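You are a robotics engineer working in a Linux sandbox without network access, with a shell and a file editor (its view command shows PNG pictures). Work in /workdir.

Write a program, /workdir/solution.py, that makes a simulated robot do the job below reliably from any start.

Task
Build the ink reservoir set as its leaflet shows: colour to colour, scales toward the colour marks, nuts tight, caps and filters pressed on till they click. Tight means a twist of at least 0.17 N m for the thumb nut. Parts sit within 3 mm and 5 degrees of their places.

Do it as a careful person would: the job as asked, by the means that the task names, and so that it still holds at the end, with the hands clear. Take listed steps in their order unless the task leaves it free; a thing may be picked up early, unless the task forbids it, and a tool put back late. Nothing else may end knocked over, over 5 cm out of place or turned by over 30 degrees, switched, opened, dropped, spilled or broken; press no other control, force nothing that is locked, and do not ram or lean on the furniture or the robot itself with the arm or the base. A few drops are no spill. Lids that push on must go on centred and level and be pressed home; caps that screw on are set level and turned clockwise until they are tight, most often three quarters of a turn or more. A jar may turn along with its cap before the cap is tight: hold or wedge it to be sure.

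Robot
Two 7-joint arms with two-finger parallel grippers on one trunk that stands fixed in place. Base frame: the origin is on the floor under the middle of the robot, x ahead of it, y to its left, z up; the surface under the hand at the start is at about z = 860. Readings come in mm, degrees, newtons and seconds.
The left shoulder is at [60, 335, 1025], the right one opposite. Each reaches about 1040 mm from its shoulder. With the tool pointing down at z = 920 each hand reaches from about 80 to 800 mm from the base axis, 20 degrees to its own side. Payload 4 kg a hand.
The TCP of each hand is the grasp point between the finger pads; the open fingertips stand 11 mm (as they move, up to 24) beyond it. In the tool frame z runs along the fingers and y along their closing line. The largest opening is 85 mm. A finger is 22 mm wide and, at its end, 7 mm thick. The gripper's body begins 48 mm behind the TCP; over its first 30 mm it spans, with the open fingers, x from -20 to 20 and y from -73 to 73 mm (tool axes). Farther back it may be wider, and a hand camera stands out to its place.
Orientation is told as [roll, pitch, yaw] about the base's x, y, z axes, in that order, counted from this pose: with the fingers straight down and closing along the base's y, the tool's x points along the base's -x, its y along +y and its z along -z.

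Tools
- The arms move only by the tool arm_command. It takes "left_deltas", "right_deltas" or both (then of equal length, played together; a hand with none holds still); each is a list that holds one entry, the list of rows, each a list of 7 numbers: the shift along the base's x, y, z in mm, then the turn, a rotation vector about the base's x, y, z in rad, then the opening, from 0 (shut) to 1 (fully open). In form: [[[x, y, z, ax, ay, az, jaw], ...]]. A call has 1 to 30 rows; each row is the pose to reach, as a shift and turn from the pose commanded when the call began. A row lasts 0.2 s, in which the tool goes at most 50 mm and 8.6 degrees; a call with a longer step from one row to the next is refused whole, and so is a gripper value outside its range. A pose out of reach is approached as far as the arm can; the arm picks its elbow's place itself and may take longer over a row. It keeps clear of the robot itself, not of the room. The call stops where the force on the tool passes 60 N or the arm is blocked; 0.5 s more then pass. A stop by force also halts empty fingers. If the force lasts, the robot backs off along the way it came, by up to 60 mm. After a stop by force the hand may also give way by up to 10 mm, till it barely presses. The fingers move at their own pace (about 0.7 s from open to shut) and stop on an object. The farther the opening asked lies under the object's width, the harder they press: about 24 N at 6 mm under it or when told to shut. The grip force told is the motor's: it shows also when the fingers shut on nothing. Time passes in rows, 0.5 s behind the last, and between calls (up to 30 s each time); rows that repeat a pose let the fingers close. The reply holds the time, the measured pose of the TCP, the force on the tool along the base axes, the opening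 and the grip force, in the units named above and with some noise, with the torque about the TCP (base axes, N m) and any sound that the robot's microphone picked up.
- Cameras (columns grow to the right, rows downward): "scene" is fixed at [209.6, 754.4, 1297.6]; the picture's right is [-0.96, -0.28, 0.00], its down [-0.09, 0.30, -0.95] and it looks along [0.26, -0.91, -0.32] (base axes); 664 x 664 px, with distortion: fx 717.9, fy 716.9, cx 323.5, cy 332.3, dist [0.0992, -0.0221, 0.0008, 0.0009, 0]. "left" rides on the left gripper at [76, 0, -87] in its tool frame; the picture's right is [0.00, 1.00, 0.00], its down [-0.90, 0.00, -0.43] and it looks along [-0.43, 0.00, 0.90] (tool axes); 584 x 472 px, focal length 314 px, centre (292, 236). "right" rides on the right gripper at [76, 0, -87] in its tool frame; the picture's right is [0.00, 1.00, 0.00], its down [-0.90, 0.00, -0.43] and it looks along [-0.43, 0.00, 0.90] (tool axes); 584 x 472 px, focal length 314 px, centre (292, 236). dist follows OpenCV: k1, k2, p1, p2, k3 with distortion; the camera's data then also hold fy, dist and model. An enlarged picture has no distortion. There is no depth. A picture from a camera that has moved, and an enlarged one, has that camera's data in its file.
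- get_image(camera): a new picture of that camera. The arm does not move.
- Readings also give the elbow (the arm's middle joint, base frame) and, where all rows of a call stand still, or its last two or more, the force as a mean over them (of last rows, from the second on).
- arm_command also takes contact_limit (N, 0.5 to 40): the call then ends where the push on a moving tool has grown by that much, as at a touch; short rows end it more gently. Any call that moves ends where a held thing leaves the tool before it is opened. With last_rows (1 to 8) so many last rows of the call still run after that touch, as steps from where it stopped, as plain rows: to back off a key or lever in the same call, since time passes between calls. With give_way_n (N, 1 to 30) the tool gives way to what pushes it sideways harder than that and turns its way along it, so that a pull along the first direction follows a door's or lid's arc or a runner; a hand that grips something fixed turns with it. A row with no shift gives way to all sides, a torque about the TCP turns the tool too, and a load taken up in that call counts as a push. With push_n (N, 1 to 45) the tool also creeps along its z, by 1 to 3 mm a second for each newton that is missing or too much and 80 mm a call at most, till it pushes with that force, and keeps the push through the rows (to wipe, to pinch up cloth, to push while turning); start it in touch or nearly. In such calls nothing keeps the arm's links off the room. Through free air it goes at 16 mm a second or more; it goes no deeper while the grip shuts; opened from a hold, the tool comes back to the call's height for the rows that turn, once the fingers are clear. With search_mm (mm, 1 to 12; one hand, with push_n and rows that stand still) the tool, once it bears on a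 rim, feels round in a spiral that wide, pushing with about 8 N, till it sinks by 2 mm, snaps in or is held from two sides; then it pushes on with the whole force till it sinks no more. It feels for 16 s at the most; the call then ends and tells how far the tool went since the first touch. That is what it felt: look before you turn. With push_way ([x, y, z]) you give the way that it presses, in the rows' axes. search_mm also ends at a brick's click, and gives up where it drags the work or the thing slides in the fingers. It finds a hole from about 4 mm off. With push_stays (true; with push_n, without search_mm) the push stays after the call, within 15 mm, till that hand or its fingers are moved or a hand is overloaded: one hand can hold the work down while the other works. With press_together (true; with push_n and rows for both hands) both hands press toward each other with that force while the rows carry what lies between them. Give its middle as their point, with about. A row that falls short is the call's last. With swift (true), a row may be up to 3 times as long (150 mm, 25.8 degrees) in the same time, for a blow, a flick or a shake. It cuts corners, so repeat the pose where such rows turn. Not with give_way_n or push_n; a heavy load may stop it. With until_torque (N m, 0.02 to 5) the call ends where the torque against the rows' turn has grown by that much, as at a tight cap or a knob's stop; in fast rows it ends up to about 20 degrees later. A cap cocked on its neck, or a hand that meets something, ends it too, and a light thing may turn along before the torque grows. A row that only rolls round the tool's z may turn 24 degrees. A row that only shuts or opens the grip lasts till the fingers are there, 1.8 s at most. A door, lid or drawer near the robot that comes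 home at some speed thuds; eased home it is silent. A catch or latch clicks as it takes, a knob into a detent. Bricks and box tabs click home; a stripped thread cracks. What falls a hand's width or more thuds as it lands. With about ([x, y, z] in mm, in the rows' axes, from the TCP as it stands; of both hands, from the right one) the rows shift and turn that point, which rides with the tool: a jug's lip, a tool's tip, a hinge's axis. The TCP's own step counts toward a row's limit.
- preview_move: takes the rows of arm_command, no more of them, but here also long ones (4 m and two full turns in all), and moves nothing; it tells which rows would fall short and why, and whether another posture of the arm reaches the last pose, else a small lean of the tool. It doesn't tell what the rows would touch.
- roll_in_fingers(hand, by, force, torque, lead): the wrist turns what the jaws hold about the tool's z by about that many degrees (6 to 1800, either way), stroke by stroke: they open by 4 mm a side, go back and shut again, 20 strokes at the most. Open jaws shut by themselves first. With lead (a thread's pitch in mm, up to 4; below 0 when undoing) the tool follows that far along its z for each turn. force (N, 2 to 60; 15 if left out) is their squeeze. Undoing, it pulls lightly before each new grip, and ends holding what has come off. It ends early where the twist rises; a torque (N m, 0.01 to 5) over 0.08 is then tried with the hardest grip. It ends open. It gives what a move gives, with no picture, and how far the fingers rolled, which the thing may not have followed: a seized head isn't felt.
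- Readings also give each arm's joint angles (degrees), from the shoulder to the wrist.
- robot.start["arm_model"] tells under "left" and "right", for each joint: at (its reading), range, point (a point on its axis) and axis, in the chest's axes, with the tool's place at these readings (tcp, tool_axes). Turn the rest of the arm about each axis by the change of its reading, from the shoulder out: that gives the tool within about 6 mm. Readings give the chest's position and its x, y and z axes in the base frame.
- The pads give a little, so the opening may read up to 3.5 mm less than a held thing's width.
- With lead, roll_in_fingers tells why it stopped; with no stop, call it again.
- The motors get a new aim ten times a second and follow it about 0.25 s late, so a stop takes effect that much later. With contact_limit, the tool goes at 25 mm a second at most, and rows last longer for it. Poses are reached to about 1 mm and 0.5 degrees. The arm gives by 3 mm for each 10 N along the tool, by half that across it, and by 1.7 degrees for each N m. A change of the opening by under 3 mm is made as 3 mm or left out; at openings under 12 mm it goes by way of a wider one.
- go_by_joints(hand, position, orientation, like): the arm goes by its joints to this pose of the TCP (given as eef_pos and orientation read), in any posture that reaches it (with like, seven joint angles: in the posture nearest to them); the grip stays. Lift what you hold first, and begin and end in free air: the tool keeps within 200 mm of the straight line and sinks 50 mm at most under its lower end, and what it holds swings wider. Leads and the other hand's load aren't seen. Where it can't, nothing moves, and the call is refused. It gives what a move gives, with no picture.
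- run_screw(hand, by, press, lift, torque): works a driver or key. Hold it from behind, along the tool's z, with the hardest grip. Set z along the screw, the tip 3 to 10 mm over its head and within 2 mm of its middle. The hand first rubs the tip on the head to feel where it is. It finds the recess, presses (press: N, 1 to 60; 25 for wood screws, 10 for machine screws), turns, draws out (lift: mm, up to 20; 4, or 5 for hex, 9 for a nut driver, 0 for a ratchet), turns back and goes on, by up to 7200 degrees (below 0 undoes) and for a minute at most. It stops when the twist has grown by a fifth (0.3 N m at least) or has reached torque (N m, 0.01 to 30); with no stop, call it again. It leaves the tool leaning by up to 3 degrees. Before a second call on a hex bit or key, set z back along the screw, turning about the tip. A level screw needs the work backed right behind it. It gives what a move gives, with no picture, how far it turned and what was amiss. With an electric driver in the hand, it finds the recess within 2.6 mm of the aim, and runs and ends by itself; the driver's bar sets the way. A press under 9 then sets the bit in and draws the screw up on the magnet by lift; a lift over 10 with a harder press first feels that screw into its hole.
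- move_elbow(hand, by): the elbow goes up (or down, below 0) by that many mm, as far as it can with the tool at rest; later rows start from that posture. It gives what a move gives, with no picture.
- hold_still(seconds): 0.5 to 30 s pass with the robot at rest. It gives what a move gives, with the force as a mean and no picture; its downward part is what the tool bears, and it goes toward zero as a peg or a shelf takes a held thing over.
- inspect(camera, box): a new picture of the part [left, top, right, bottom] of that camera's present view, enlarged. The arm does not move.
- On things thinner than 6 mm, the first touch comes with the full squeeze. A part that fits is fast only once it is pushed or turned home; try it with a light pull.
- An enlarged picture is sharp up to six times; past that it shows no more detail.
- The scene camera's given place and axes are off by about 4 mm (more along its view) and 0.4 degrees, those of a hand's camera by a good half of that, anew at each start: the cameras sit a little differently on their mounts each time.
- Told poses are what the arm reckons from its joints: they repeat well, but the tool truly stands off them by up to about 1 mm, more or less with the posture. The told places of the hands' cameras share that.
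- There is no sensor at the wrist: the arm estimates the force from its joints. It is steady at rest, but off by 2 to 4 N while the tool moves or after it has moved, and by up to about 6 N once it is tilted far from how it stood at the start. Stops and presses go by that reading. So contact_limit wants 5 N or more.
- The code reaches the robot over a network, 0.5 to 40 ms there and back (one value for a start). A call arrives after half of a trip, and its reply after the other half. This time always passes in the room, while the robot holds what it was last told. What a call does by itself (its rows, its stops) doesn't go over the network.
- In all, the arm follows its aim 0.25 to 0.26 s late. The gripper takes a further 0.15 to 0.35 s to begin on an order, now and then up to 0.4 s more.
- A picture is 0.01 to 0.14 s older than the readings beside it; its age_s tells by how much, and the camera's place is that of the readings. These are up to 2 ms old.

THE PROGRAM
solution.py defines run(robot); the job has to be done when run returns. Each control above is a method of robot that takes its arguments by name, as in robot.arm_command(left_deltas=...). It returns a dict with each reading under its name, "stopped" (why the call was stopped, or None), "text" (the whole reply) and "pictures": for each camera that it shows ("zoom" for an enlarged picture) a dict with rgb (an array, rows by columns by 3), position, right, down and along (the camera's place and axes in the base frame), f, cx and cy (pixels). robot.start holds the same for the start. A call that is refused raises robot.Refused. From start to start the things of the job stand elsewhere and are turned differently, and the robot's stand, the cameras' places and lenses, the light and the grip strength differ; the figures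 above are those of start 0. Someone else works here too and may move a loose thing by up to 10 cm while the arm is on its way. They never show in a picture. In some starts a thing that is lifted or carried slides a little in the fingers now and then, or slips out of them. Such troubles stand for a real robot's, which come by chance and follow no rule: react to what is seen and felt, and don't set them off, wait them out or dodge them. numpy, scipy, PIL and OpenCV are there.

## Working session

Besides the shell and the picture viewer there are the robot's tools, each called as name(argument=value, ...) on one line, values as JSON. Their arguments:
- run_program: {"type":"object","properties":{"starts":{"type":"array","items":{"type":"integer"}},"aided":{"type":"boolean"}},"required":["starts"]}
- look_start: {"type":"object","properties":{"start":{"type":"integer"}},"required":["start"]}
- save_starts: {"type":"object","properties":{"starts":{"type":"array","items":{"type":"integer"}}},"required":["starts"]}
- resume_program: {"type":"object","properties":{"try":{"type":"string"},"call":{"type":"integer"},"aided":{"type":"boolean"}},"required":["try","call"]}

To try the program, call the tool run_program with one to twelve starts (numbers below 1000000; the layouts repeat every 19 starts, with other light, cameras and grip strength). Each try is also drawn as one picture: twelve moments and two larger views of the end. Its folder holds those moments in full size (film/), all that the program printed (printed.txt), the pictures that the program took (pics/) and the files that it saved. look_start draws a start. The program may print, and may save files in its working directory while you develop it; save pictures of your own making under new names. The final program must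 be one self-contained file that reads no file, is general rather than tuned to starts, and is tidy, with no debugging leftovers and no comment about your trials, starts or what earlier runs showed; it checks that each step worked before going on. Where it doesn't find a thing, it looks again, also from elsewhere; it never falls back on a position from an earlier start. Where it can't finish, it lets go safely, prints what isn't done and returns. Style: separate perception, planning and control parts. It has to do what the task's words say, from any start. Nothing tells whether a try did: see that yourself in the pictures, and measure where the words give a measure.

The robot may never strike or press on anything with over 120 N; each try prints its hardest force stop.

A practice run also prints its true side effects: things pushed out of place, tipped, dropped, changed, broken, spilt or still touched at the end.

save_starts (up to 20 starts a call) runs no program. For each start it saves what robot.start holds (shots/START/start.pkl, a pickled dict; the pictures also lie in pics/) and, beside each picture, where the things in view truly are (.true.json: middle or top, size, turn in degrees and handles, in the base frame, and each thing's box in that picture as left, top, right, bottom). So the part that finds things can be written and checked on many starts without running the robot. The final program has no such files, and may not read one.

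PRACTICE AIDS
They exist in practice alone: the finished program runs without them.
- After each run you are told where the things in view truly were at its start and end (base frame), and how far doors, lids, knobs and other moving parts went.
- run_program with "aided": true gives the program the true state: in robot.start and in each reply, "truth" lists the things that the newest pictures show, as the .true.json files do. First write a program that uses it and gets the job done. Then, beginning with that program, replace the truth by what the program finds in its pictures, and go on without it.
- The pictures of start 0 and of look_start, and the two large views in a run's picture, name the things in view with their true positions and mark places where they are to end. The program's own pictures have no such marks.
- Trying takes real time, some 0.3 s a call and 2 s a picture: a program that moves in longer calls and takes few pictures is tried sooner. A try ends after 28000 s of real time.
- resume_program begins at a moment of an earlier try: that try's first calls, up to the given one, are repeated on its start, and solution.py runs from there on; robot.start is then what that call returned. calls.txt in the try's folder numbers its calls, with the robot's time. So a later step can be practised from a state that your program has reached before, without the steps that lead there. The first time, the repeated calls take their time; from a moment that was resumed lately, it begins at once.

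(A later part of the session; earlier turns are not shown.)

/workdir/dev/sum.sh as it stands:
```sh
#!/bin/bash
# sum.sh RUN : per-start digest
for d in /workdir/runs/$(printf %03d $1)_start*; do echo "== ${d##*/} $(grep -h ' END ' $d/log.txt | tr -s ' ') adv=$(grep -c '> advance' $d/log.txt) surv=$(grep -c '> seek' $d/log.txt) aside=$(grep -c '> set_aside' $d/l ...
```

```bash
cd /workdir && sed -n 1,135p src/60_bench.py
```

```text
# ======================================================================================
# Control: both arms at the bench, and looking about
# ======================================================================================

PARKED_POSES = {side: tool_pose((440, 520 * sign, 1080), 110 * sign) for side, sign in SIDES.items()}
PARKED_JOINTS = [-28, 16, 0, 82, 0, 82, 96]
FREE_AIR = 1050.0


class Bench:
    """Moves the arms safely and keeps the picture of the world up to date."""

    def __init__(self, robot):
        self.arms = {side: Arm(robot, side) for side in SIDES}
        self.arm = self.arms["right"]
        self.last_seen = {}
        self.unseen = np.zeros((0, 3))      # points on the bench that a search has still to see
        self.world = World(frame((600, 0, TABLE_HEIGHT - TABLE_TOP)))

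    # ---- moving ----

    def route(self, side, start, goal, opening, part=None, held=None):
        """A way for the hand, empty or holding the part; None if there is none."""
        load = (cloud(part.shape.at(held), 6),) if part else ()
        router = Router(side, start, hand_clouds(int(max(opening, 0))) + load, self.world.scenery(without=[part]))
        return router.route(goal, stay_high=not part)

    def travel(self, arm, goal):
        part = next((part for part in self.world.parts if part.grip and part.grip.side == arm.side), None)
        route = self.route(arm.side, arm.pose, goal, arm.width, part, part and part.grip.held)
        if route is None:
            raise Trouble(f"there is no way for the {arm.side} hand")
        arm.follow(route)

    def park(self, side):
        arm = self.arms[side]
        if max(arm.error(PARKED_POSES[side])) > 12:
            self.travel(arm, PARKED_POSES[side])
            if np.abs(np.subtract(arm.joints, PARKED_JOINTS)).max() > 55:
                arm.go_by_joints(PARKED_POSES[side], PARKED_JOINTS)

    def reset_stalled(self):
        """Takes each stalled arm up into free air, and from there by its joints to its parking place."""
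        for side, arm in list(self.arms.items()) * 2:
            x, _, z = arm.pose[:3, 3]
            if arm.stalled and (z < FREE_AIR or x > 600):
                try:
                    self.travel(arm, shifted(arm.pose, [min(480 - x, 0), 0, max(FREE_AIR + 40 - z, 0)]))
                except Trouble as trouble:
                    print(f"Could not draw back: {trouble}.")
            if arm.stalled and arm.pose[2, 3] > FREE_AIR:
                arm.go_by_joints(PARKED_POSES[side], PARKED_JOINTS)

    def use(self, side):
        """The arm of this side, with the other one out of its way."""
        self.park("left" if side == "right" else "right")
        self.arm = self.arms[side]
        return self.arm

    def sides_for(self, point):
        return sorted(SIDES, key=lambda side: -SIDES[side] * point[1] - 120 * (side == self.arm.side))

    def stand_to_see(self, point, sides=None, **wishes):
        """Brings a camera to where it sees the point; returns its arm, or None."""
        for side in sides or self.sides_for(point):
            arm = self.arms[side]
            for pose in islice(viewpoints(side, point, self.world.scenery(), **wishes), 4):
                route = self.route(side, arm.pose, pose, arm.width)
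                if route is None:
                    continue
                try:
                    self.use(side).follow(route)
                except Trouble as trouble:
                    print(f"Looking from elsewhere: {trouble}.")
                    self.reset_stalled()
                    continue
                arm.set_fingers(FULL_OPENING)
                arm.wait()
                return arm
        return None

    # ---- getting to know the carrier and the cameras ----

    def find_carrier(self):
        best = best_of(*(find_carrier(arm.picture()) for arm in self.arms.values()))
        self.reset_stalled()
        for x, y in product((600, 500, 700), (0, -120, 120)):
            if best.score <= LIKELY and self.stand_to_see(np.array([x, y, TABLE_HEIGHT]), distance=330):
                best = best_of(best, find_carrier(self.arm.picture()))
        if best.score <= LIKELY:
            raise Trouble("the carrier is not to be found")
        self.world = World(best.pose)

    def calibrate(self, side):
        """Finds the camera's place on its mount and its colour cast; returns the carrier's pose as it sees it."""
        sign, carrier, fits = SIDES[side], self.world.carrier, []
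        point = moved(carrier, (0, 25 * sign, 10))
        for yaw in (0, 90, 180, 265):
            if self.stand_to_see(point, [side], yaws=sign * (yaw + np.array([0, 15, -15, 30])), distance=235):
                fit = refit_carrier(self.arm.picture(point, 95), carrier)
                fits += [fit] if fit.support > 0.3 else []
        if len(fits) < 2:
            raise Trouble(f"the {side} camera does not see the carrier well")
        self.arm.gains = grey_gains(fits)
        self.arm.mount, carrier = calibrate_mount(fits)
        return carrier

    def read_marks(self):
        """Notes which ink belongs in which bay."""
        votes, eyes, carrier = 0, [], self.world.carrier
        for side in self.sides_for(carrier[:3, 3]) * 2:
            yaws = SIDES[side] * np.array([0, 15, 30, 330])
            if self.stand_to_see(moved(carrier, (-60, 0, 0)), [side], yaws=yaws, avoid=eyes):
                eyes.append(self.arm.eye)
                votes = votes + read_marks(self.arm.picture(moved(carrier, (-30, 0, 8)), 90), carrier)
                bays, inks = linear_sum_assignment(-votes)
                if np.sort(votes[bays, inks])[1] > 0.4:
                    self.world.bays = {INKS[ink]: BAYS[bay] for bay, ink in zip(bays, inks)}
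                    return
        raise Trouble("the colour marks cannot be read")

    def get_to_know(self):
        self.find_carrier()
        self.world = World(self.calibrate("left"))
        self.arms["right"].bias = (self.world.carrier - self.calibrate("right"))[:3, 3] * [1, 1, 0]
        self.arm.wait()
        self.read_marks()
        self.survey()

    # ---- keeping track of the parts ----

    def close_look(self, part):
        view = self.arm.picture(part.middle, 0.6 * max(part.kind.size) + 20)
        return look_at(view, part, part.middle, self.world)
```

run_program(starts=[1001,1003,1004,1006,1008,1009,1011,1013,1014,1016,1017,1018], aided=false)

```text
start 1001: the program ran to its end; ended at 1586 s after 1031 calls; force stops 0; side effects: none; picture: runs/047_start1001/film.png
truly, at the start (base frame, mm): port seal middle [732.0, 189.0, 865.0], turned 117.0 degrees; black reservoir middle [666.0, 85.0, 910.0], turned -96.0 degrees; port seal middle [549.0, 25.0, 871.0], turned 119.0 degrees; blue reservoir middle [556.0, 85.0, 910.0], turned -92.0 degrees; port seal middle [514.0, -304.0, 871.0], turned -75.0 degrees; pink reservoir middle [666.0, 165.0, 910.0], turned -88.0 degrees; port seal middle [487.0, -362.0, 871.0], turned -104.0 degrees; yellow reservoir middle [517.0, 161.0, 910.0], turned -61.0 degrees; strap bar middle [511.0, -100.0, 878.0], turned -90.0 degrees; thumb nut middle [631.0, -371.0, 873.0], turned -30.0 degrees; thumb nut middle [554.0, -382.0, 873.0], turned -36.0 degrees; black filler cap middle [700.0, -301.0, 873.0], turned 178.0 degrees; blue filler cap middle [569.0, -33.0, 873.0], turned 2.0 degrees; pink filler cap middle [735.0, -232.0, 867.0], turned -123.0 degrees; yellow filler cap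 middle [701.0, -394.0, 873.0], turned 20.0 degrees; black vent filter middle [465.0, -272.0, 870.0], turned -134.0 degrees
truly, at the end (base frame, mm): black reservoir middle [655.0, -25.0, 915.0], turned -90.0 degrees; blue reservoir middle [655.0, -74.0, 915.0], turned -90.0 degrees; pink reservoir middle [655.0, -124.0, 915.0], turned -90.0 degrees; yellow reservoir middle [655.0, -174.0, 915.0], turned -90.0 degrees; strap bar middle [659.0, -101.0, 947.0], turned -90.0 degrees; thumb nut middle [658.0, 16.0, 958.0], turned -38.0 degrees; thumb nut middle [658.0, -216.0, 958.0], turned -106.0 degrees; black filler cap middle [639.0, -24.0, 950.0], turned 179.0 degrees; blue filler cap middle [639.0, -74.0, 950.0], turned 2.0 degrees; pink filler cap middle [638.0, -124.0, 950.0], turned 61.0 degrees; yellow filler cap middle [638.0, -174.0, 950.0], turned 19.0 degrees; black vent filter middle [675.0, -25.0, 962.0], turned -120.0 degrees; blue vent filter middle [675.0, -74.0, 962.0], turned 101.0 degrees; pink vent filter middle [675.0, -124.0, 962.0], turned -4.0 degrees; yellow vent filter middle [675.0, -174.0, 962.0], turned 162.0 degrees; teal t-shirt middle [608.0, 330.0, 882.0], its own corners (two of the hem, then the upper outer ends) [[557.0, 307.0, 863.0], [612.0, 336.0, 862.0], [640.0, 268.0, 861.0], [564.0, 445.0, 861.0]], the middle of its top edge [653.0, 365.0, 862.0], 22% lying open

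start 1003: the program ran to its end; ended at 1450 s after 921 calls; force stops 0; side effects: none; picture: runs/047_start1003/film.png
truly, at the start (base frame, mm): port seal middle [690.0, 202.0, 865.0], turned 106.0 degrees; black reservoir middle [616.0, 135.0, 910.0], turned -96.0 degrees; port seal middle [403.0, 110.0, 865.0], turned -36.0 degrees; blue reservoir middle [484.0, 132.0, 910.0], turned -116.0 degrees; port seal middle [686.0, -242.0, 865.0], turned 115.0 degrees; pink reservoir middle [616.0, 215.0, 910.0], turned -88.0 degrees; port seal middle [681.0, -177.0, 868.0], turned -130.0 degrees; yellow reservoir middle [506.0, 215.0, 910.0], turned -84.0 degrees; strap bar middle [461.0, -50.0, 878.0], turned -90.0 degrees; thumb nut middle [655.0, -346.0, 873.0], turned -138.0 degrees; thumb nut middle [459.0, -221.0, 873.0], turned -41.0 degrees; black filler cap middle [512.0, 19.0, 873.0], turned 130.0 degrees; blue filler cap middle [565.0, -230.0, 873.0], turned 125.0 degrees; pink filler cap middle [609.0, -306.0, 873.0], turned -102.0 degrees; yellow filler cap middle [534.0, -333.0, 873.0], turned 28.0 degrees; black vent filter middle [678.0, -99.0, 870.0], turned -141.0 degrees
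truly, at the end (base frame, mm): black reservoir middle [605.0, 24.0, 915.0], turned -90.0 degrees; blue reservoir middle [605.0, -26.0, 915.0], turned -90.0 degrees; pink reservoir middle [605.0, -75.0, 915.0], turned -90.0 degrees; yellow reservoir middle [605.0, -125.0, 915.0], turned -90.0 degrees; strap bar middle [609.0, -51.0, 947.0], turned -90.0 degrees; thumb nut middle [608.0, 66.0, 958.0], turned 163.0 degrees; thumb nut middle [609.0, -166.0, 958.0], turned -74.0 degrees; black filler cap middle [589.0, 24.0, 950.0], turned 131.0 degrees; blue filler cap middle [589.0, -26.0, 950.0], turned 124.0 degrees; pink filler cap middle [589.0, -75.0, 950.0], turned -101.0 degrees; yellow filler cap middle [588.0, -125.0, 950.0], turned -62.0 degrees; black vent filter middle [625.0, 24.0, 962.0], turned 115.0 degrees; blue vent filter middle [625.0, -26.0, 962.0], turned 148.0 degrees; pink vent filter middle [625.0, -75.0, 962.0], turned 125.0 degrees; yellow vent filter middle [625.0, -126.0, 962.0], turned -117.0 degrees; teal t-shirt middle [558.0, 380.0, 882.0], its own corners (two of the hem, then the upper outer ends) [[507.0, 357.0, 863.0], [562.0, 386.0, 862.0], [590.0, 318.0, 861.0], [514.0, 495.0, 861.0]], the middle of its top edge [603.0, 415.0, 862.0], 22% lying open

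start 1004: the program ran to its end; ended at 1540 s after 1046 calls; force stops 0; side effects: none; picture: runs/047_start1004/film.png
truly, at the start (base frame, mm): port seal middle [719.0, -296.0, 871.0], turned 22.0 degrees; black reservoir middle [716.0, 85.0, 910.0], turned -96.0 degrees; port seal middle [618.0, -75.0, 871.0], turned -90.0 degrees; blue reservoir middle [630.0, 78.0, 910.0], turned 98.0 degrees; port seal middle [597.0, -181.0, 871.0], turned 6.0 degrees; pink reservoir middle [716.0, 165.0, 910.0], turned -88.0 degrees; port seal middle [637.0, -189.0, 871.0], turned 158.0 degrees; yellow reservoir middle [613.0, 139.0, 910.0], turned -98.0 degrees; strap bar middle [561.0, -100.0, 878.0], turned -90.0 degrees; thumb nut middle [717.0, -365.0, 873.0], turned 178.0 degrees; thumb nut middle [506.0, -121.0, 867.0], turned 140.0 degrees; black filler cap middle [580.0, -376.0, 873.0], turned -10.0 degrees; blue filler cap middle [620.0, -335.0, 873.0], turned 155.0 degrees; pink filler cap middle [629.0, -143.0, 873.0], turned 147.0 degrees; yellow filler cap middle [665.0, -380.0, 873.0], turned -64.0 degrees; black vent filter middle [782.0, -324.0, 870.0], turned 149.0 degrees
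truly, at the end (base frame, mm): black reservoir middle [705.0, -24.0, 915.0], turned -90.0 degrees; blue reservoir middle [705.0, -74.0, 915.0], turned -90.0 degrees; pink reservoir middle [704.0, -124.0, 915.0], turned -90.0 degrees; yellow reservoir middle [705.0, -175.0, 915.0], turned -90.0 degrees; strap bar middle [708.0, -100.0, 947.0], turned -90.0 degrees; thumb nut middle [708.0, -216.0, 958.0], turned 151.0 degrees; thumb nut middle [708.0, 16.0, 958.0], turned 83.0 degrees; black filler cap middle [688.0, -24.0, 950.0], turned -71.0 degrees; blue filler cap middle [688.0, -74.0, 950.0], turned 156.0 degrees; pink filler cap middle [688.0, -124.0, 950.0], turned 147.0 degrees; yellow filler cap middle [688.0, -175.0, 950.0], turned -5.0 degrees; black vent filter middle [725.0, -24.0, 962.0], turned 149.0 degrees; blue vent filter middle [725.0, -74.0, 962.0], turned 148.0 degrees; pink vent filter middle [724.0, -124.0, 962.0], turned -26.0 degrees; yellow vent filter middle [725.0, -175.0, 962.0], turned 20.0 degrees; teal t-shirt middle [658.0, 330.0, 882.0], its own corners (two of the hem, then the upper outer ends) [[607.0, 307.0, 863.0], [662.0, 336.0, 862.0], [690.0, 268.0, 861.0], [614.0, 445.0, 861.0]], the middle of its top edge [703.0, 365.0, 862.0], 22% lying open

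start 1006: the program ran to its end; ended at 1586 s after 1014 calls; force stops 0; side effects: none; picture: runs/047_start1006/film.png
truly, at the start (base frame, mm): port seal middle [691.0, 171.0, 865.0], turned 26.0 degrees; black reservoir middle [616.0, 135.0, 910.0], turned -96.0 degrees; port seal middle [445.0, 229.0, 871.0], turned -11.0 degrees; blue reservoir middle [511.0, 82.0, 910.0], turned 6.0 degrees; port seal middle [435.0, 147.0, 871.0], turned -74.0 degrees; pink reservoir middle [592.0, 205.0, 910.0], turned 69.0 degrees; port seal middle [534.0, -62.0, 871.0], turned 42.0 degrees; yellow reservoir middle [506.0, 215.0, 910.0], turned -84.0 degrees; strap bar middle [461.0, -50.0, 878.0], turned -90.0 degrees; thumb nut middle [638.0, -299.0, 873.0], turned 49.0 degrees; thumb nut middle [571.0, -219.0, 873.0], turned -152.0 degrees; black filler cap middle [405.0, -374.0, 867.0], turned -176.0 degrees; blue filler cap middle [404.0, -175.0, 867.0], turned -67.0 degrees; pink filler cap middle [616.0, -247.0, 873.0], turned 17.0 degrees; yellow filler cap middle [543.0, -338.0, 873.0], turned 151.0 degrees; black vent filter middle [467.0, -331.0, 876.0], turned -54.0 degrees
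truly, at the end (base frame, mm): black reservoir middle [605.0, 26.0, 915.0], turned -90.0 degrees; blue reservoir middle [605.0, -25.0, 915.0], turned -90.0 degrees; pink reservoir middle [605.0, -75.0, 915.0], turned -90.0 degrees; yellow reservoir middle [604.0, -125.0, 915.0], turned -90.0 degrees; strap bar middle [609.0, -49.0, 947.0], turned -90.0 degrees; thumb nut middle [609.0, 66.0, 958.0], turned 36.0 degrees; thumb nut middle [608.0, -166.0, 958.0], turned -179.0 degrees; black filler cap middle [589.0, 25.0, 950.0], turned -83.0 degrees; blue filler cap middle [588.0, -25.0, 950.0], turned -70.0 degrees; pink filler cap middle [588.0, -74.0, 950.0], turned 44.0 degrees; yellow filler cap middle [587.0, -125.0, 950.0], turned -118.0 degrees; black vent filter middle [625.0, 26.0, 962.0], turned -54.0 degrees; blue vent filter middle [625.0, -25.0, 962.0], turned -140.0 degrees; pink vent filter middle [625.0, -75.0, 962.0], turned 11.0 degrees; yellow vent filter middle [624.0, -125.0, 962.0], turned 29.0 degrees; teal t-shirt middle [558.0, 380.0, 882.0], its own corners (two of the hem, then the upper outer ends) [[507.0, 357.0, 863.0], [562.0, 386.0, 862.0], [590.0, 318.0, 861.0], [514.0, 495.0, 861.0]], the middle of its top edge [603.0, 415.0, 862.0], 22% lying open

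start 1008: the program ran to its end; ended at 1709 s after 1143 calls; force stops 0; side effects: none; picture: runs/047_start1008/film.png
truly, at the start (base frame, mm): port seal middle [561.0, 124.0, 871.0], turned 76.0 degrees; black reservoir middle [616.0, 135.0, 910.0], turned -96.0 degrees; port seal middle [501.0, 92.0, 871.0], turned 162.0 degrees; blue reservoir middle [463.0, 156.0, 910.0], turned -15.0 degrees; port seal middle [408.0, -126.0, 865.0], turned 13.0 degrees; pink reservoir middle [616.0, 215.0, 910.0], turned -88.0 degrees; port seal middle [620.0, -237.0, 871.0], turned 29.0 degrees; yellow reservoir middle [535.0, 224.0, 910.0], turned 83.0 degrees; strap bar middle [461.0, -50.0, 878.0], turned -90.0 degrees; thumb nut middle [585.0, -296.0, 873.0], turned 31.0 degrees; thumb nut middle [689.0, -176.0, 867.0], turned -7.0 degrees; black filler cap middle [494.0, -274.0, 873.0], turned 129.0 degrees; blue filler cap middle [522.0, -187.0, 873.0], turned 139.0 degrees; pink filler cap middle [690.0, -103.0, 867.0], turned -67.0 degrees; yellow filler cap middle [635.0, -334.0, 873.0], turned -73.0 degrees; black vent filter middle [432.0, -290.0, 876.0], turned 16.0 degrees
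truly, at the end (base frame, mm): black reservoir middle [605.0, 26.0, 915.0], turned -90.0 degrees; blue reservoir middle [605.0, -25.0, 915.0], turned -90.0 degrees; pink reservoir middle [604.0, -75.0, 915.0], turned -90.0 degrees; yellow reservoir middle [605.0, -125.0, 915.0], turned -90.0 degrees; strap bar middle [609.0, -50.0, 947.0], turned -90.0 degrees; thumb nut middle [608.0, -166.0, 958.0], turned 5.0 degrees; thumb nut middle [609.0, 66.0, 958.0], turned -13.0 degrees; black filler cap middle [589.0, 26.0, 950.0], turned 130.0 degrees; blue filler cap middle [589.0, -25.0, 950.0], turned 153.0 degrees; pink filler cap middle [588.0, -75.0, 950.0], turned -66.0 degrees; yellow filler cap middle [589.0, -125.0, 950.0], turned 2.0 degrees; black vent filter middle [625.0, 26.0, 962.0], turned 46.0 degrees; blue vent filter middle [625.0, -25.0, 962.0], turned 73.0 degrees; pink vent filter middle [624.0, -75.0, 962.0], turned -127.0 degrees; yellow vent filter middle [625.0, -125.0, 962.0], turned -101.0 degrees; brown job board middle [546.0, -50.0, 867.0], turned -90.0 degrees

start 1009: the program ran to its end; ended at 1470 s after 1031 calls; force stops 0; side effects: none; picture: runs/047_start1009/film.png
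truly, at the start (base frame, mm): port seal middle [572.0, -237.0, 871.0], turned 176.0 degrees; black reservoir middle [666.0, 85.0, 910.0], turned -96.0 degrees; port seal middle [586.0, -141.0, 871.0], turned 21.0 degrees; blue reservoir middle [556.0, 85.0, 910.0], turned -92.0 degrees; port seal middle [457.0, 38.0, 865.0], turned 70.0 degrees; pink reservoir middle [638.0, 170.0, 910.0], turned 151.0 degrees; port seal middle [562.0, 19.0, 871.0], turned -19.0 degrees; yellow reservoir middle [529.0, 154.0, 910.0], turned -129.0 degrees; strap bar middle [511.0, -100.0, 878.0], turned -90.0 degrees; thumb nut middle [627.0, -347.0, 873.0], turned -90.0 degrees; thumb nut middle [577.0, -386.0, 873.0], turned -90.0 degrees; black filler cap middle [521.0, -382.0, 873.0], turned 92.0 degrees; blue filler cap middle [699.0, -344.0, 873.0], turned 39.0 degrees; pink filler cap middle [590.0, -295.0, 873.0], turned -151.0 degrees; yellow filler cap middle [446.0, -364.0, 867.0], turned 36.0 degrees; black vent filter middle [459.0, -63.0, 870.0], turned -122.0 degrees
truly, at the end (base frame, mm): black reservoir middle [655.0, -25.0, 915.0], turned -90.0 degrees; blue reservoir middle [655.0, -74.0, 915.0], turned -90.0 degrees; pink reservoir middle [655.0, -124.0, 915.0], turned -90.0 degrees; yellow reservoir middle [655.0, -174.0, 915.0], turned -90.0 degrees; strap bar middle [658.0, -101.0, 947.0], turned -90.0 degrees; thumb nut middle [658.0, 16.0, 958.0], turned -122.0 degrees; thumb nut middle [658.0, -216.0, 958.0], turned -169.0 degrees; black filler cap middle [638.0, -25.0, 950.0], turned 152.0 degrees; blue filler cap middle [638.0, -74.0, 950.0], turned 38.0 degrees; pink filler cap middle [638.0, -124.0, 950.0], turned -117.0 degrees; yellow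 filler cap middle [638.0, -174.0, 950.0], turned 36.0 degrees; black vent filter middle [675.0, -24.0, 962.0], turned -92.0 degrees; blue vent filter middle [675.0, -74.0, 962.0], turned -19.0 degrees; pink vent filter middle [675.0, -124.0, 962.0], turned -137.0 degrees; yellow vent filter middle [675.0, -174.0, 962.0], turned 130.0 degrees; teal t-shirt middle [608.0, 330.0, 882.0], its own corners (two of the hem, then the upper outer ends) [[557.0, 307.0, 863.0], [612.0, 336.0, 862.0], [640.0, 268.0, 861.0], [564.0, 445.0, 861.0]], the middle of its top edge [653.0, 365.0, 862.0], 22% lying open

start 1011: the program ran to its end; ended at 1521 s after 977 calls; force stops 0; side effects: none; picture: runs/047_start1011/film.png
truly, at the start (base frame, mm): black reservoir middle [591.0, 140.0, 910.0], turned 18.0 degrees; port seal middle [441.0, -320.0, 871.0], turned 11.0 degrees; blue reservoir middle [466.0, 138.0, 910.0], turned -144.0 degrees; port seal middle [689.0, -136.0, 865.0], turned -17.0 degrees; pink reservoir middle [616.0, 215.0, 910.0], turned -88.0 degrees; port seal middle [402.0, -95.0, 865.0], turned -129.0 degrees; yellow reservoir middle [506.0, 215.0, 910.0], turned -84.0 degrees; strap bar middle [461.0, -50.0, 878.0], turned -90.0 degrees; thumb nut middle [528.0, -71.0, 873.0], turned 49.0 degrees; thumb nut middle [606.0, -347.0, 873.0], turned -111.0 degrees; black filler cap middle [548.0, -273.0, 873.0], turned 76.0 degrees; blue filler cap middle [639.0, -207.0, 873.0], turned 47.0 degrees; pink filler cap middle [699.0, -177.0, 867.0], turned -112.0 degrees; yellow filler cap middle [527.0, -187.0, 873.0], turned 83.0 degrees; black vent filter middle [497.0, -264.0, 876.0], turned 77.0 degrees; blue vent filter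 middle [405.0, -151.0, 870.0], turned -18.0 degrees
truly, at the end (base frame, mm): black reservoir middle [604.0, 25.0, 915.0], turned -90.0 degrees; port seal middle [604.0, 26.0, 876.0], turned -80.0 degrees; blue reservoir middle [605.0, -24.0, 915.0], turned -90.0 degrees; pink reservoir middle [604.0, -75.0, 915.0], turned -91.0 degrees; yellow reservoir middle [605.0, -125.0, 915.0], turned -90.0 degrees; strap bar middle [609.0, -49.0, 947.0], turned -90.0 degrees; thumb nut middle [608.0, -166.0, 958.0], turned -113.0 degrees; thumb nut middle [608.0, 66.0, 958.0], turned -41.0 degrees; black filler cap middle [587.0, 25.0, 950.0], turned 74.0 degrees; blue filler cap middle [588.0, -24.0, 950.0], turned -29.0 degrees; pink filler cap middle [588.0, -75.0, 950.0], turned -79.0 degrees; yellow filler cap middle [588.0, -125.0, 950.0], turned 99.0 degrees; black vent filter middle [624.0, 26.0, 962.0], turned 76.0 degrees; blue vent filter middle [625.0, -24.0, 962.0], turned -18.0 degrees; pink vent filter middle [624.0, -75.0, 962.0], turned -140.0 degrees; yellow vent filter middle [625.0, -125.0, 962.0], turned 111.0 degrees

start 1013: the program ran to its end; ended at 1398 s after 926 calls; force stops 0; side effects: none; picture: runs/047_start1013/film.png
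truly, at the start (base frame, mm): port seal middle [409.0, -133.0, 865.0], turned 78.0 degrees; black reservoir middle [616.0, 135.0, 910.0], turned -96.0 degrees; port seal middle [688.0, 37.0, 865.0], turned -152.0 degrees; blue reservoir middle [489.0, 148.0, 910.0], turned -74.0 degrees; port seal middle [561.0, 172.0, 871.0], turned 17.0 degrees; pink reservoir middle [632.0, 209.0, 910.0], turned -43.0 degrees; port seal middle [637.0, -337.0, 871.0], turned -105.0 degrees; yellow reservoir middle [400.0, 198.0, 904.0], turned 177.0 degrees; strap bar middle [461.0, -50.0, 878.0], turned -90.0 degrees; thumb nut middle [555.0, -325.0, 873.0], turned 26.0 degrees; thumb nut middle [595.0, -227.0, 873.0], turned 61.0 degrees; black filler cap middle [499.0, 40.0, 873.0], turned -1.0 degrees; blue filler cap middle [520.0, -176.0, 873.0], turned -44.0 degrees; pink filler cap middle [450.0, -332.0, 873.0], turned 110.0 degrees; yellow filler cap middle [687.0, -158.0, 867.0], turned 1.0 degrees; black vent filter middle [443.0, -295.0, 876.0], turned -21.0 degrees
truly, at the end (base frame, mm): black reservoir middle [605.0, 24.0, 915.0], turned -90.0 degrees; blue reservoir middle [604.0, -25.0, 915.0], turned -90.0 degrees; pink reservoir middle [604.0, -75.0, 915.0], turned -90.0 degrees; yellow reservoir middle [605.0, -125.0, 915.0], turned -90.0 degrees; strap bar middle [608.0, -51.0, 947.0], turned -90.0 degrees; thumb nut middle [608.0, -166.0, 958.0], turned -12.0 degrees; thumb nut middle [609.0, 66.0, 958.0], turned 8.0 degrees; black filler cap middle [588.0, 24.0, 950.0], turned -1.0 degrees; blue filler cap middle [588.0, -25.0, 950.0], turned -31.0 degrees; pink filler cap middle [588.0, -75.0, 950.0], turned 170.0 degrees; yellow filler cap middle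 [588.0, -124.0, 950.0], turned 0.0 degrees; black vent filter middle [625.0, 24.0, 962.0], turned -52.0 degrees; blue vent filter middle [624.0, -25.0, 962.0], turned 90.0 degrees; pink vent filter middle [624.0, -75.0, 962.0], turned 102.0 degrees; yellow vent filter middle [625.0, -125.0, 962.0], turned -141.0 degrees; teal t-shirt middle [558.0, 380.0, 882.0], its own corners (two of the hem, then the upper outer ends) [[507.0, 357.0, 863.0], [562.0, 386.0, 862.0], [590.0, 318.0, 861.0], [514.0, 495.0, 861.0]], the middle of its top edge [603.0, 415.0, 862.0], 22% lying open

start 1014: the program ran to its end; ended at 1403 s after 916 calls; force stops 0; side effects: none; picture: runs/047_start1014/film.png
truly, at the start (base frame, mm): port seal middle [532.0, -78.0, 871.0], turned 131.0 degrees; black reservoir middle [616.0, 135.0, 910.0], turned -96.0 degrees; port seal middle [507.0, -221.0, 871.0], turned -153.0 degrees; blue reservoir middle [525.0, 93.0, 910.0], turned 169.0 degrees; port seal middle [531.0, -173.0, 871.0], turned 72.0 degrees; pink reservoir middle [605.0, 205.0, 910.0], turned -124.0 degrees; port seal middle [567.0, -332.0, 871.0], turned -21.0 degrees; yellow reservoir middle [458.0, 196.0, 910.0], turned -21.0 degrees; strap bar middle [461.0, -50.0, 878.0], turned -90.0 degrees; thumb nut middle [402.0, -244.0, 867.0], turned 89.0 degrees; thumb nut middle [495.0, -331.0, 873.0], turned -90.0 degrees; black filler cap middle [525.0, -28.0, 873.0], turned 82.0 degrees; blue filler cap middle [401.0, -72.0, 867.0], turned -25.0 degrees; pink filler cap middle [691.0, -340.0, 867.0], turned -120.0 degrees; yellow filler cap middle [611.0, -288.0, 873.0], turned 93.0 degrees; black vent filter middle [410.0, 29.0, 870.0],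 turned 103.0 degrees
truly, at the end (base frame, mm): black reservoir middle [605.0, 25.0, 915.0], turned -90.0 degrees; blue reservoir middle [605.0, -24.0, 915.0], turned -90.0 degrees; pink reservoir middle [605.0, -75.0, 915.0], turned -90.0 degrees; yellow reservoir middle [605.0, -125.0, 915.0], turned -90.0 degrees; strap bar middle [609.0, -50.0, 947.0], turned -90.0 degrees; thumb nut middle [609.0, 66.0, 958.0], turned 60.0 degrees; thumb nut middle [609.0, -166.0, 958.0], turned -149.0 degrees; black filler cap middle [589.0, 25.0, 950.0], turned 82.0 degrees; blue filler cap middle [589.0, -25.0, 950.0], turned -27.0 degrees; pink filler cap middle [589.0, -75.0, 950.0], turned -119.0 degrees; yellow filler cap middle [589.0, -125.0, 950.0], turned 93.0 degrees; black vent filter middle [625.0, 25.0, 962.0], turned 88.0 degrees; blue vent filter middle [625.0, -24.0, 962.0], turned -142.0 degrees; pink vent filter middle [625.0, -74.0, 962.0], turned -70.0 degrees; yellow vent filter middle [625.0, -125.0, 962.0], turned 167.0 degrees; teal t-shirt middle [558.0, 380.0, 882.0], its own corners (two of the hem, then the upper outer ends) [[507.0, 357.0, 863.0], [562.0, 386.0, 862.0], [590.0, 318.0, 861.0], [514.0, 495.0, 861.0]], the middle of its top edge [603.0, 415.0, 862.0], 22% lying open

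start 1016: the program ran to its end; ended at 1531 s after 981 calls; force stops 0; side effects: none; picture: runs/047_start1016/film.png
truly, at the start (base frame, mm): port seal middle [555.0, -297.0, 871.0], turned 7.0 degrees; black reservoir middle [616.0, 135.0, 910.0], turned -96.0 degrees; port seal middle [689.0, 114.0, 865.0], turned -105.0 degrees; blue reservoir middle [499.0, 117.0, 910.0], turned 92.0 degrees; port seal middle [682.0, 228.0, 865.0], turned 16.0 degrees; pink reservoir middle [588.0, 218.0, 910.0], turned 125.0 degrees; port seal middle [408.0, -153.0, 865.0], turned -73.0 degrees; yellow reservoir middle [506.0, 215.0, 910.0], turned -84.0 degrees; strap bar middle [461.0, -50.0, 878.0], turned -90.0 degrees; thumb nut middle [685.0, -182.0, 867.0], turned 102.0 degrees; thumb nut middle [466.0, -342.0, 873.0], turned 154.0 degrees; black filler cap middle [454.0, -241.0, 873.0], turned 8.0 degrees; blue filler cap middle [402.0, -335.0, 867.0], turned 138.0 degrees; pink filler cap middle [689.0, 2.0, 867.0], turned 27.0 degrees; yellow filler cap middle [690.0, -285.0, 867.0], turned 33.0 degrees; black vent filter middle [498.0, -92.0, 876.0], turned 91.0 degrees
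truly, at the end (base frame, mm): black reservoir middle [604.0, 25.0, 915.0], turned -90.0 degrees; blue reservoir middle [605.0, -24.0, 915.0], turned -90.0 degrees; pink reservoir middle [605.0, -74.0, 915.0], turned -90.0 degrees; yellow reservoir middle [605.0, -124.0, 915.0], turned -90.0 degrees; strap bar middle [607.0, -50.0, 947.0], turned -90.0 degrees; thumb nut middle [608.0, -166.0, 958.0], turned 29.0 degrees; thumb nut middle [608.0, 66.0, 958.0], turned -148.0 degrees; black filler cap middle [587.0, 25.0, 950.0], turned 4.0 degrees; blue filler cap middle [588.0, -24.0, 950.0], turned 138.0 degrees; pink filler cap middle [588.0, -74.0, 950.0], turned -152.0 degrees; yellow filler cap middle [588.0, -124.0, 950.0], turned -132.0 degrees; black vent filter middle [624.0, 25.0, 962.0], turned 94.0 degrees; blue vent filter middle [625.0, -24.0, 962.0], turned -46.0 degrees; pink vent filter middle [625.0, -74.0, 962.0], turned 12.0 degrees; yellow vent filter middle [625.0, -124.0, 962.0], turned -52.0 degrees; teal t-shirt middle [558.0, 380.0, 882.0], its own corners (two of the hem, then the upper outer ends) [[507.0, 357.0, 863.0], [562.0, 386.0, 862.0], [590.0, 318.0, 861.0], [514.0, 495.0, 861.0]], the middle of its top edge [603.0, 415.0, 862.0], 22% lying open

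start 1017: the program ran to its end; ended at 1507 s after 969 calls; force stops 0; side effects: none; picture: runs/047_start1017/film.png
truly, at the start (base frame, mm): port seal middle [401.0, -145.0, 865.0], turned -81.0 degrees; black reservoir middle [612.0, 148.0, 910.0], turned 0.0 degrees; port seal middle [657.0, 117.0, 871.0], turned -35.0 degrees; blue reservoir middle [490.0, 142.0, 910.0], turned 113.0 degrees; port seal middle [402.0, 74.0, 865.0], turned -2.0 degrees; pink reservoir middle [616.0, 215.0, 910.0], turned -88.0 degrees; port seal middle [688.0, -132.0, 865.0], turned -61.0 degrees; yellow reservoir middle [506.0, 215.0, 910.0], turned -84.0 degrees; strap bar middle [461.0, -50.0, 878.0], turned -90.0 degrees; thumb nut middle [587.0, -209.0, 873.0], turned 114.0 degrees; thumb nut middle [523.0, -87.0, 873.0], turned 138.0 degrees; black filler cap middle [464.0, -234.0, 873.0], turned -100.0 degrees; blue filler cap middle [647.0, -314.0, 873.0], turned -134.0 degrees; pink filler cap middle [533.0, -197.0, 873.0], turned 145.0 degrees; yellow filler cap middle [477.0, -329.0, 873.0], turned 116.0 degrees; black vent filter middle [403.0, -371.0, 870.0], turned 120.0 degrees
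truly, at the end (base frame, mm): black reservoir middle [605.0, 26.0, 915.0], turned -90.0 degrees; blue reservoir middle [605.0, -24.0, 915.0], turned -90.0 degrees; port seal middle [605.0, 26.0, 876.0], turned -90.0 degrees; pink reservoir middle [605.0, -74.0, 915.0], turned -90.0 degrees; yellow reservoir middle [605.0, -124.0, 915.0], turned -90.0 degrees; strap bar middle [608.0, -50.0, 947.0], turned -90.0 degrees; thumb nut middle [608.0, 66.0, 958.0], turned 5.0 degrees; thumb nut middle [608.0, -166.0, 958.0], turned 0.0 degrees; black filler cap middle [588.0, 26.0, 950.0], turned -85.0 degrees; blue filler cap middle [588.0, -24.0, 950.0], turned -134.0 degrees; pink filler cap middle [588.0, -74.0, 950.0], turned 145.0 degrees; yellow filler cap middle [588.0, -124.0, 950.0], turned 56.0 degrees; black vent filter middle [625.0, 26.0, 962.0], turned -165.0 degrees; blue vent filter middle [625.0, -24.0, 962.0], turned -146.0 degrees; pink vent filter middle [625.0, -74.0, 962.0], turned -158.0 degrees; yellow vent filter middle [625.0, -124.0, 962.0], turned -100.0 degrees

start 1018: the program ran to its end; ended at 1737 s after 1019 calls; force stops 0; side effects: none; picture: runs/047_start1018/film.png
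truly, at the start (base frame, mm): port seal middle [643.0, -239.0, 871.0], turned -52.0 degrees; black reservoir middle [518.0, -127.0, 910.0], turned -107.0 degrees; port seal middle [687.0, 29.0, 865.0], turned -39.0 degrees; blue reservoir middle [498.0, 148.0, 910.0], turned 2.0 degrees; port seal middle [688.0, -83.0, 865.0], turned 51.0 degrees; pink reservoir middle [616.0, 215.0, 910.0], turned -88.0 degrees; port seal middle [542.0, 159.0, 871.0], turned 66.0 degrees; yellow reservoir middle [692.0, 120.0, 904.0], turned -180.0 degrees; strap bar middle [461.0, -50.0, 878.0], turned -90.0 degrees; thumb nut middle [650.0, -291.0, 873.0], turned 92.0 degrees; thumb nut middle [510.0, -215.0, 873.0], turned 151.0 degrees; black filler cap middle [455.0, -326.0, 873.0], turned -123.0 degrees; blue filler cap middle [505.0, 78.0, 873.0], turned 142.0 degrees; pink filler cap middle [585.0, -215.0, 873.0], turned 68.0 degrees; yellow filler cap middle [404.0, -265.0, 867.0], turned -18.0 degrees; black vent filter middle [451.0, -278.0, 876.0], turned 175.0 degrees
truly, at the end (base frame, mm): black reservoir middle [605.0, 25.0, 915.0], turned -90.0 degrees; blue reservoir middle [605.0, -25.0, 915.0], turned -90.0 degrees; pink reservoir middle [605.0, -75.0, 915.0], turned -90.0 degrees; yellow reservoir middle [605.0, -125.0, 915.0], turned -90.0 degrees; strap bar middle [608.0, -51.0, 947.0], turned -90.0 degrees; thumb nut middle [609.0, 66.0, 958.0], turned 71.0 degrees; thumb nut middle [609.0, -166.0, 958.0], turned 128.0 degrees; black filler cap middle [588.0, 25.0, 950.0], turned -78.0 degrees; blue filler cap middle [589.0, -25.0, 950.0], turned 141.0 degrees; pink filler cap middle [589.0, -75.0, 950.0], turned -22.0 degrees; yellow filler cap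 middle [589.0, -125.0, 950.0], turned -19.0 degrees; black vent filter middle [625.0, 25.0, 962.0], turned -155.0 degrees; blue vent filter middle [625.0, -25.0, 962.0], turned -126.0 degrees; pink vent filter middle [625.0, -75.0, 962.0], turned 106.0 degrees; yellow vent filter middle [625.0, -125.0, 962.0], turned 115.0 degrees; teal t-shirt middle [558.0, 380.0, 882.0], its own corners (two of the hem, then the upper outer ends) [[507.0, 357.0, 863.0], [562.0, 386.0, 862.0], [590.0, 318.0, 861.0], [514.0, 495.0, 861.0]], the middle of its top edge [603.0, 415.0, 862.0], 22% lying open
```

```bash
cd /workdir && dev/sum.sh 47 9 | grep -v "it sank"; for d in runs/047_*; do echo "${d##*/} snaps=$(grep -c 'heard: snap' $d/log.txt) tq=$(grep -c 'STOP.*\(twist\|torque\)' $d/log.txt) barlooks=$(grep -c 'fit_held strap' $d/log.txt) $(grep -h 'fit_held strap' $d/log.txt | grep -v '\^0.[0-3]\|\^[12]0.0' | wc -l)"; done; grep -h "STOP.*\(twist\|torque\)" runs/047_start1001/log.txt; grep -h "STOP.*\(twist\|torque\)" runs/04[67]_*/log.txt | grep -oE "[0-9.]+ N m" | sort | uniq -c
```

```text
== 047_start1001 1031 1586 END real 2195 s adv=21 surv=1 aside=2 press=0
== 047_start1003  921 1450 END real 2006 s adv=20 surv=0 aside=1 press=0
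== 047_start1004 1046 1540 END real 2037 s adv=20 surv=0 aside=2 press=0
== 047_start1006 1014 1586 END real 2172 s adv=25 surv=2 aside=5 press=0
      1 STOP stopped in row 1 (right hand): the held thing left the tool
      1 PRINT Trying again: the strap bar has shifted in the fingers.
      1 PRINT Trying again: the fingers did not get the blue vent filter right.
== 047_start1008 1143 1708 END real 2239 s adv=25 surv=2 aside=5 press=0
      1 STOP stopped in row 4 (right hand): the held thing left the tool
      1 STOP stopped in row 11 (right hand): the held thing left the tool
      1 PRINT Trying again: there is no way to carry the pink reservoir.
      1 PRINT Trying again: the right arm was stopped in row 4 (right hand): the held thing left the tool; the command
      1 PRINT Trying again: the right arm was stopped in row 11 (right hand): the held thing left the tool; the comman
      1 PRINT Trying again: the blue vent filter has shifted in the fingers.
== 047_start1009 1031 1470 END real 1965 s adv=20 surv=0 aside=1 press=0
== 047_start1011  977 1520 END real 2015 s adv=21 surv=2 aside=0 press=0
      1 STOP stopped in row 5 (right hand): the held thing left the tool
      1 PRINT Trying again: the right arm was stopped in row 5 (right hand): the held thing left the tool; the command
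      1 PRINT Trying again: the fingers did not get the port seal right.
== 047_start1013  926 1398 END real 1829 s adv=19 surv=0 aside=1 press=0
== 047_start1014  916 1403 END real 1737 s adv=19 surv=0 aside=0 press=0
      1 STOP stopped in row 1 (right hand): the held thing left the tool
== 047_start1016  981 1531 END real 1991 s adv=19 surv=0 aside=2 press=0
== 047_start1017  969 1507 END real 2048 s adv=20 surv=1 aside=1 press=0
      1 STOP stopped in row 1 (left hand): the held thing left the tool
== 047_start1018 1019 1737 END real 2442 s adv=24 surv=2 aside=5 press=0
      2 PRINT Trying again: the fingers did not get the port seal right.
047_start1001 snaps=8 tq=2 barlooks=4 0
047_start1003 snaps=8 tq=2 barlooks=4 0
047_start1004 snaps=8 tq=2 barlooks=4 4
047_start1006 snaps=8 tq=2 barlooks=6 0
047_start1008 snaps=8 tq=2 barlooks=4 0
047_start1009 snaps=8 tq=2 barlooks=8 0
047_start1011 snaps=8 tq=2 barlooks=4 0
047_start1013 snaps=8 tq=2 barlooks=4 0
047_start1014 snaps=8 tq=2 barlooks=4 0
047_start1016 snaps=8 tq=2 barlooks=4 0
047_start1017 snaps=8 tq=2 barlooks=4 0
047_start1018 snaps=8 tq=2 barlooks=4 0
 644 1032        STOP stopped in row 2 (left hand): the torque grew by the amount asked
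 788 1307        STOP stopped in row 2 (right hand): the torque grew by the amount asked
```

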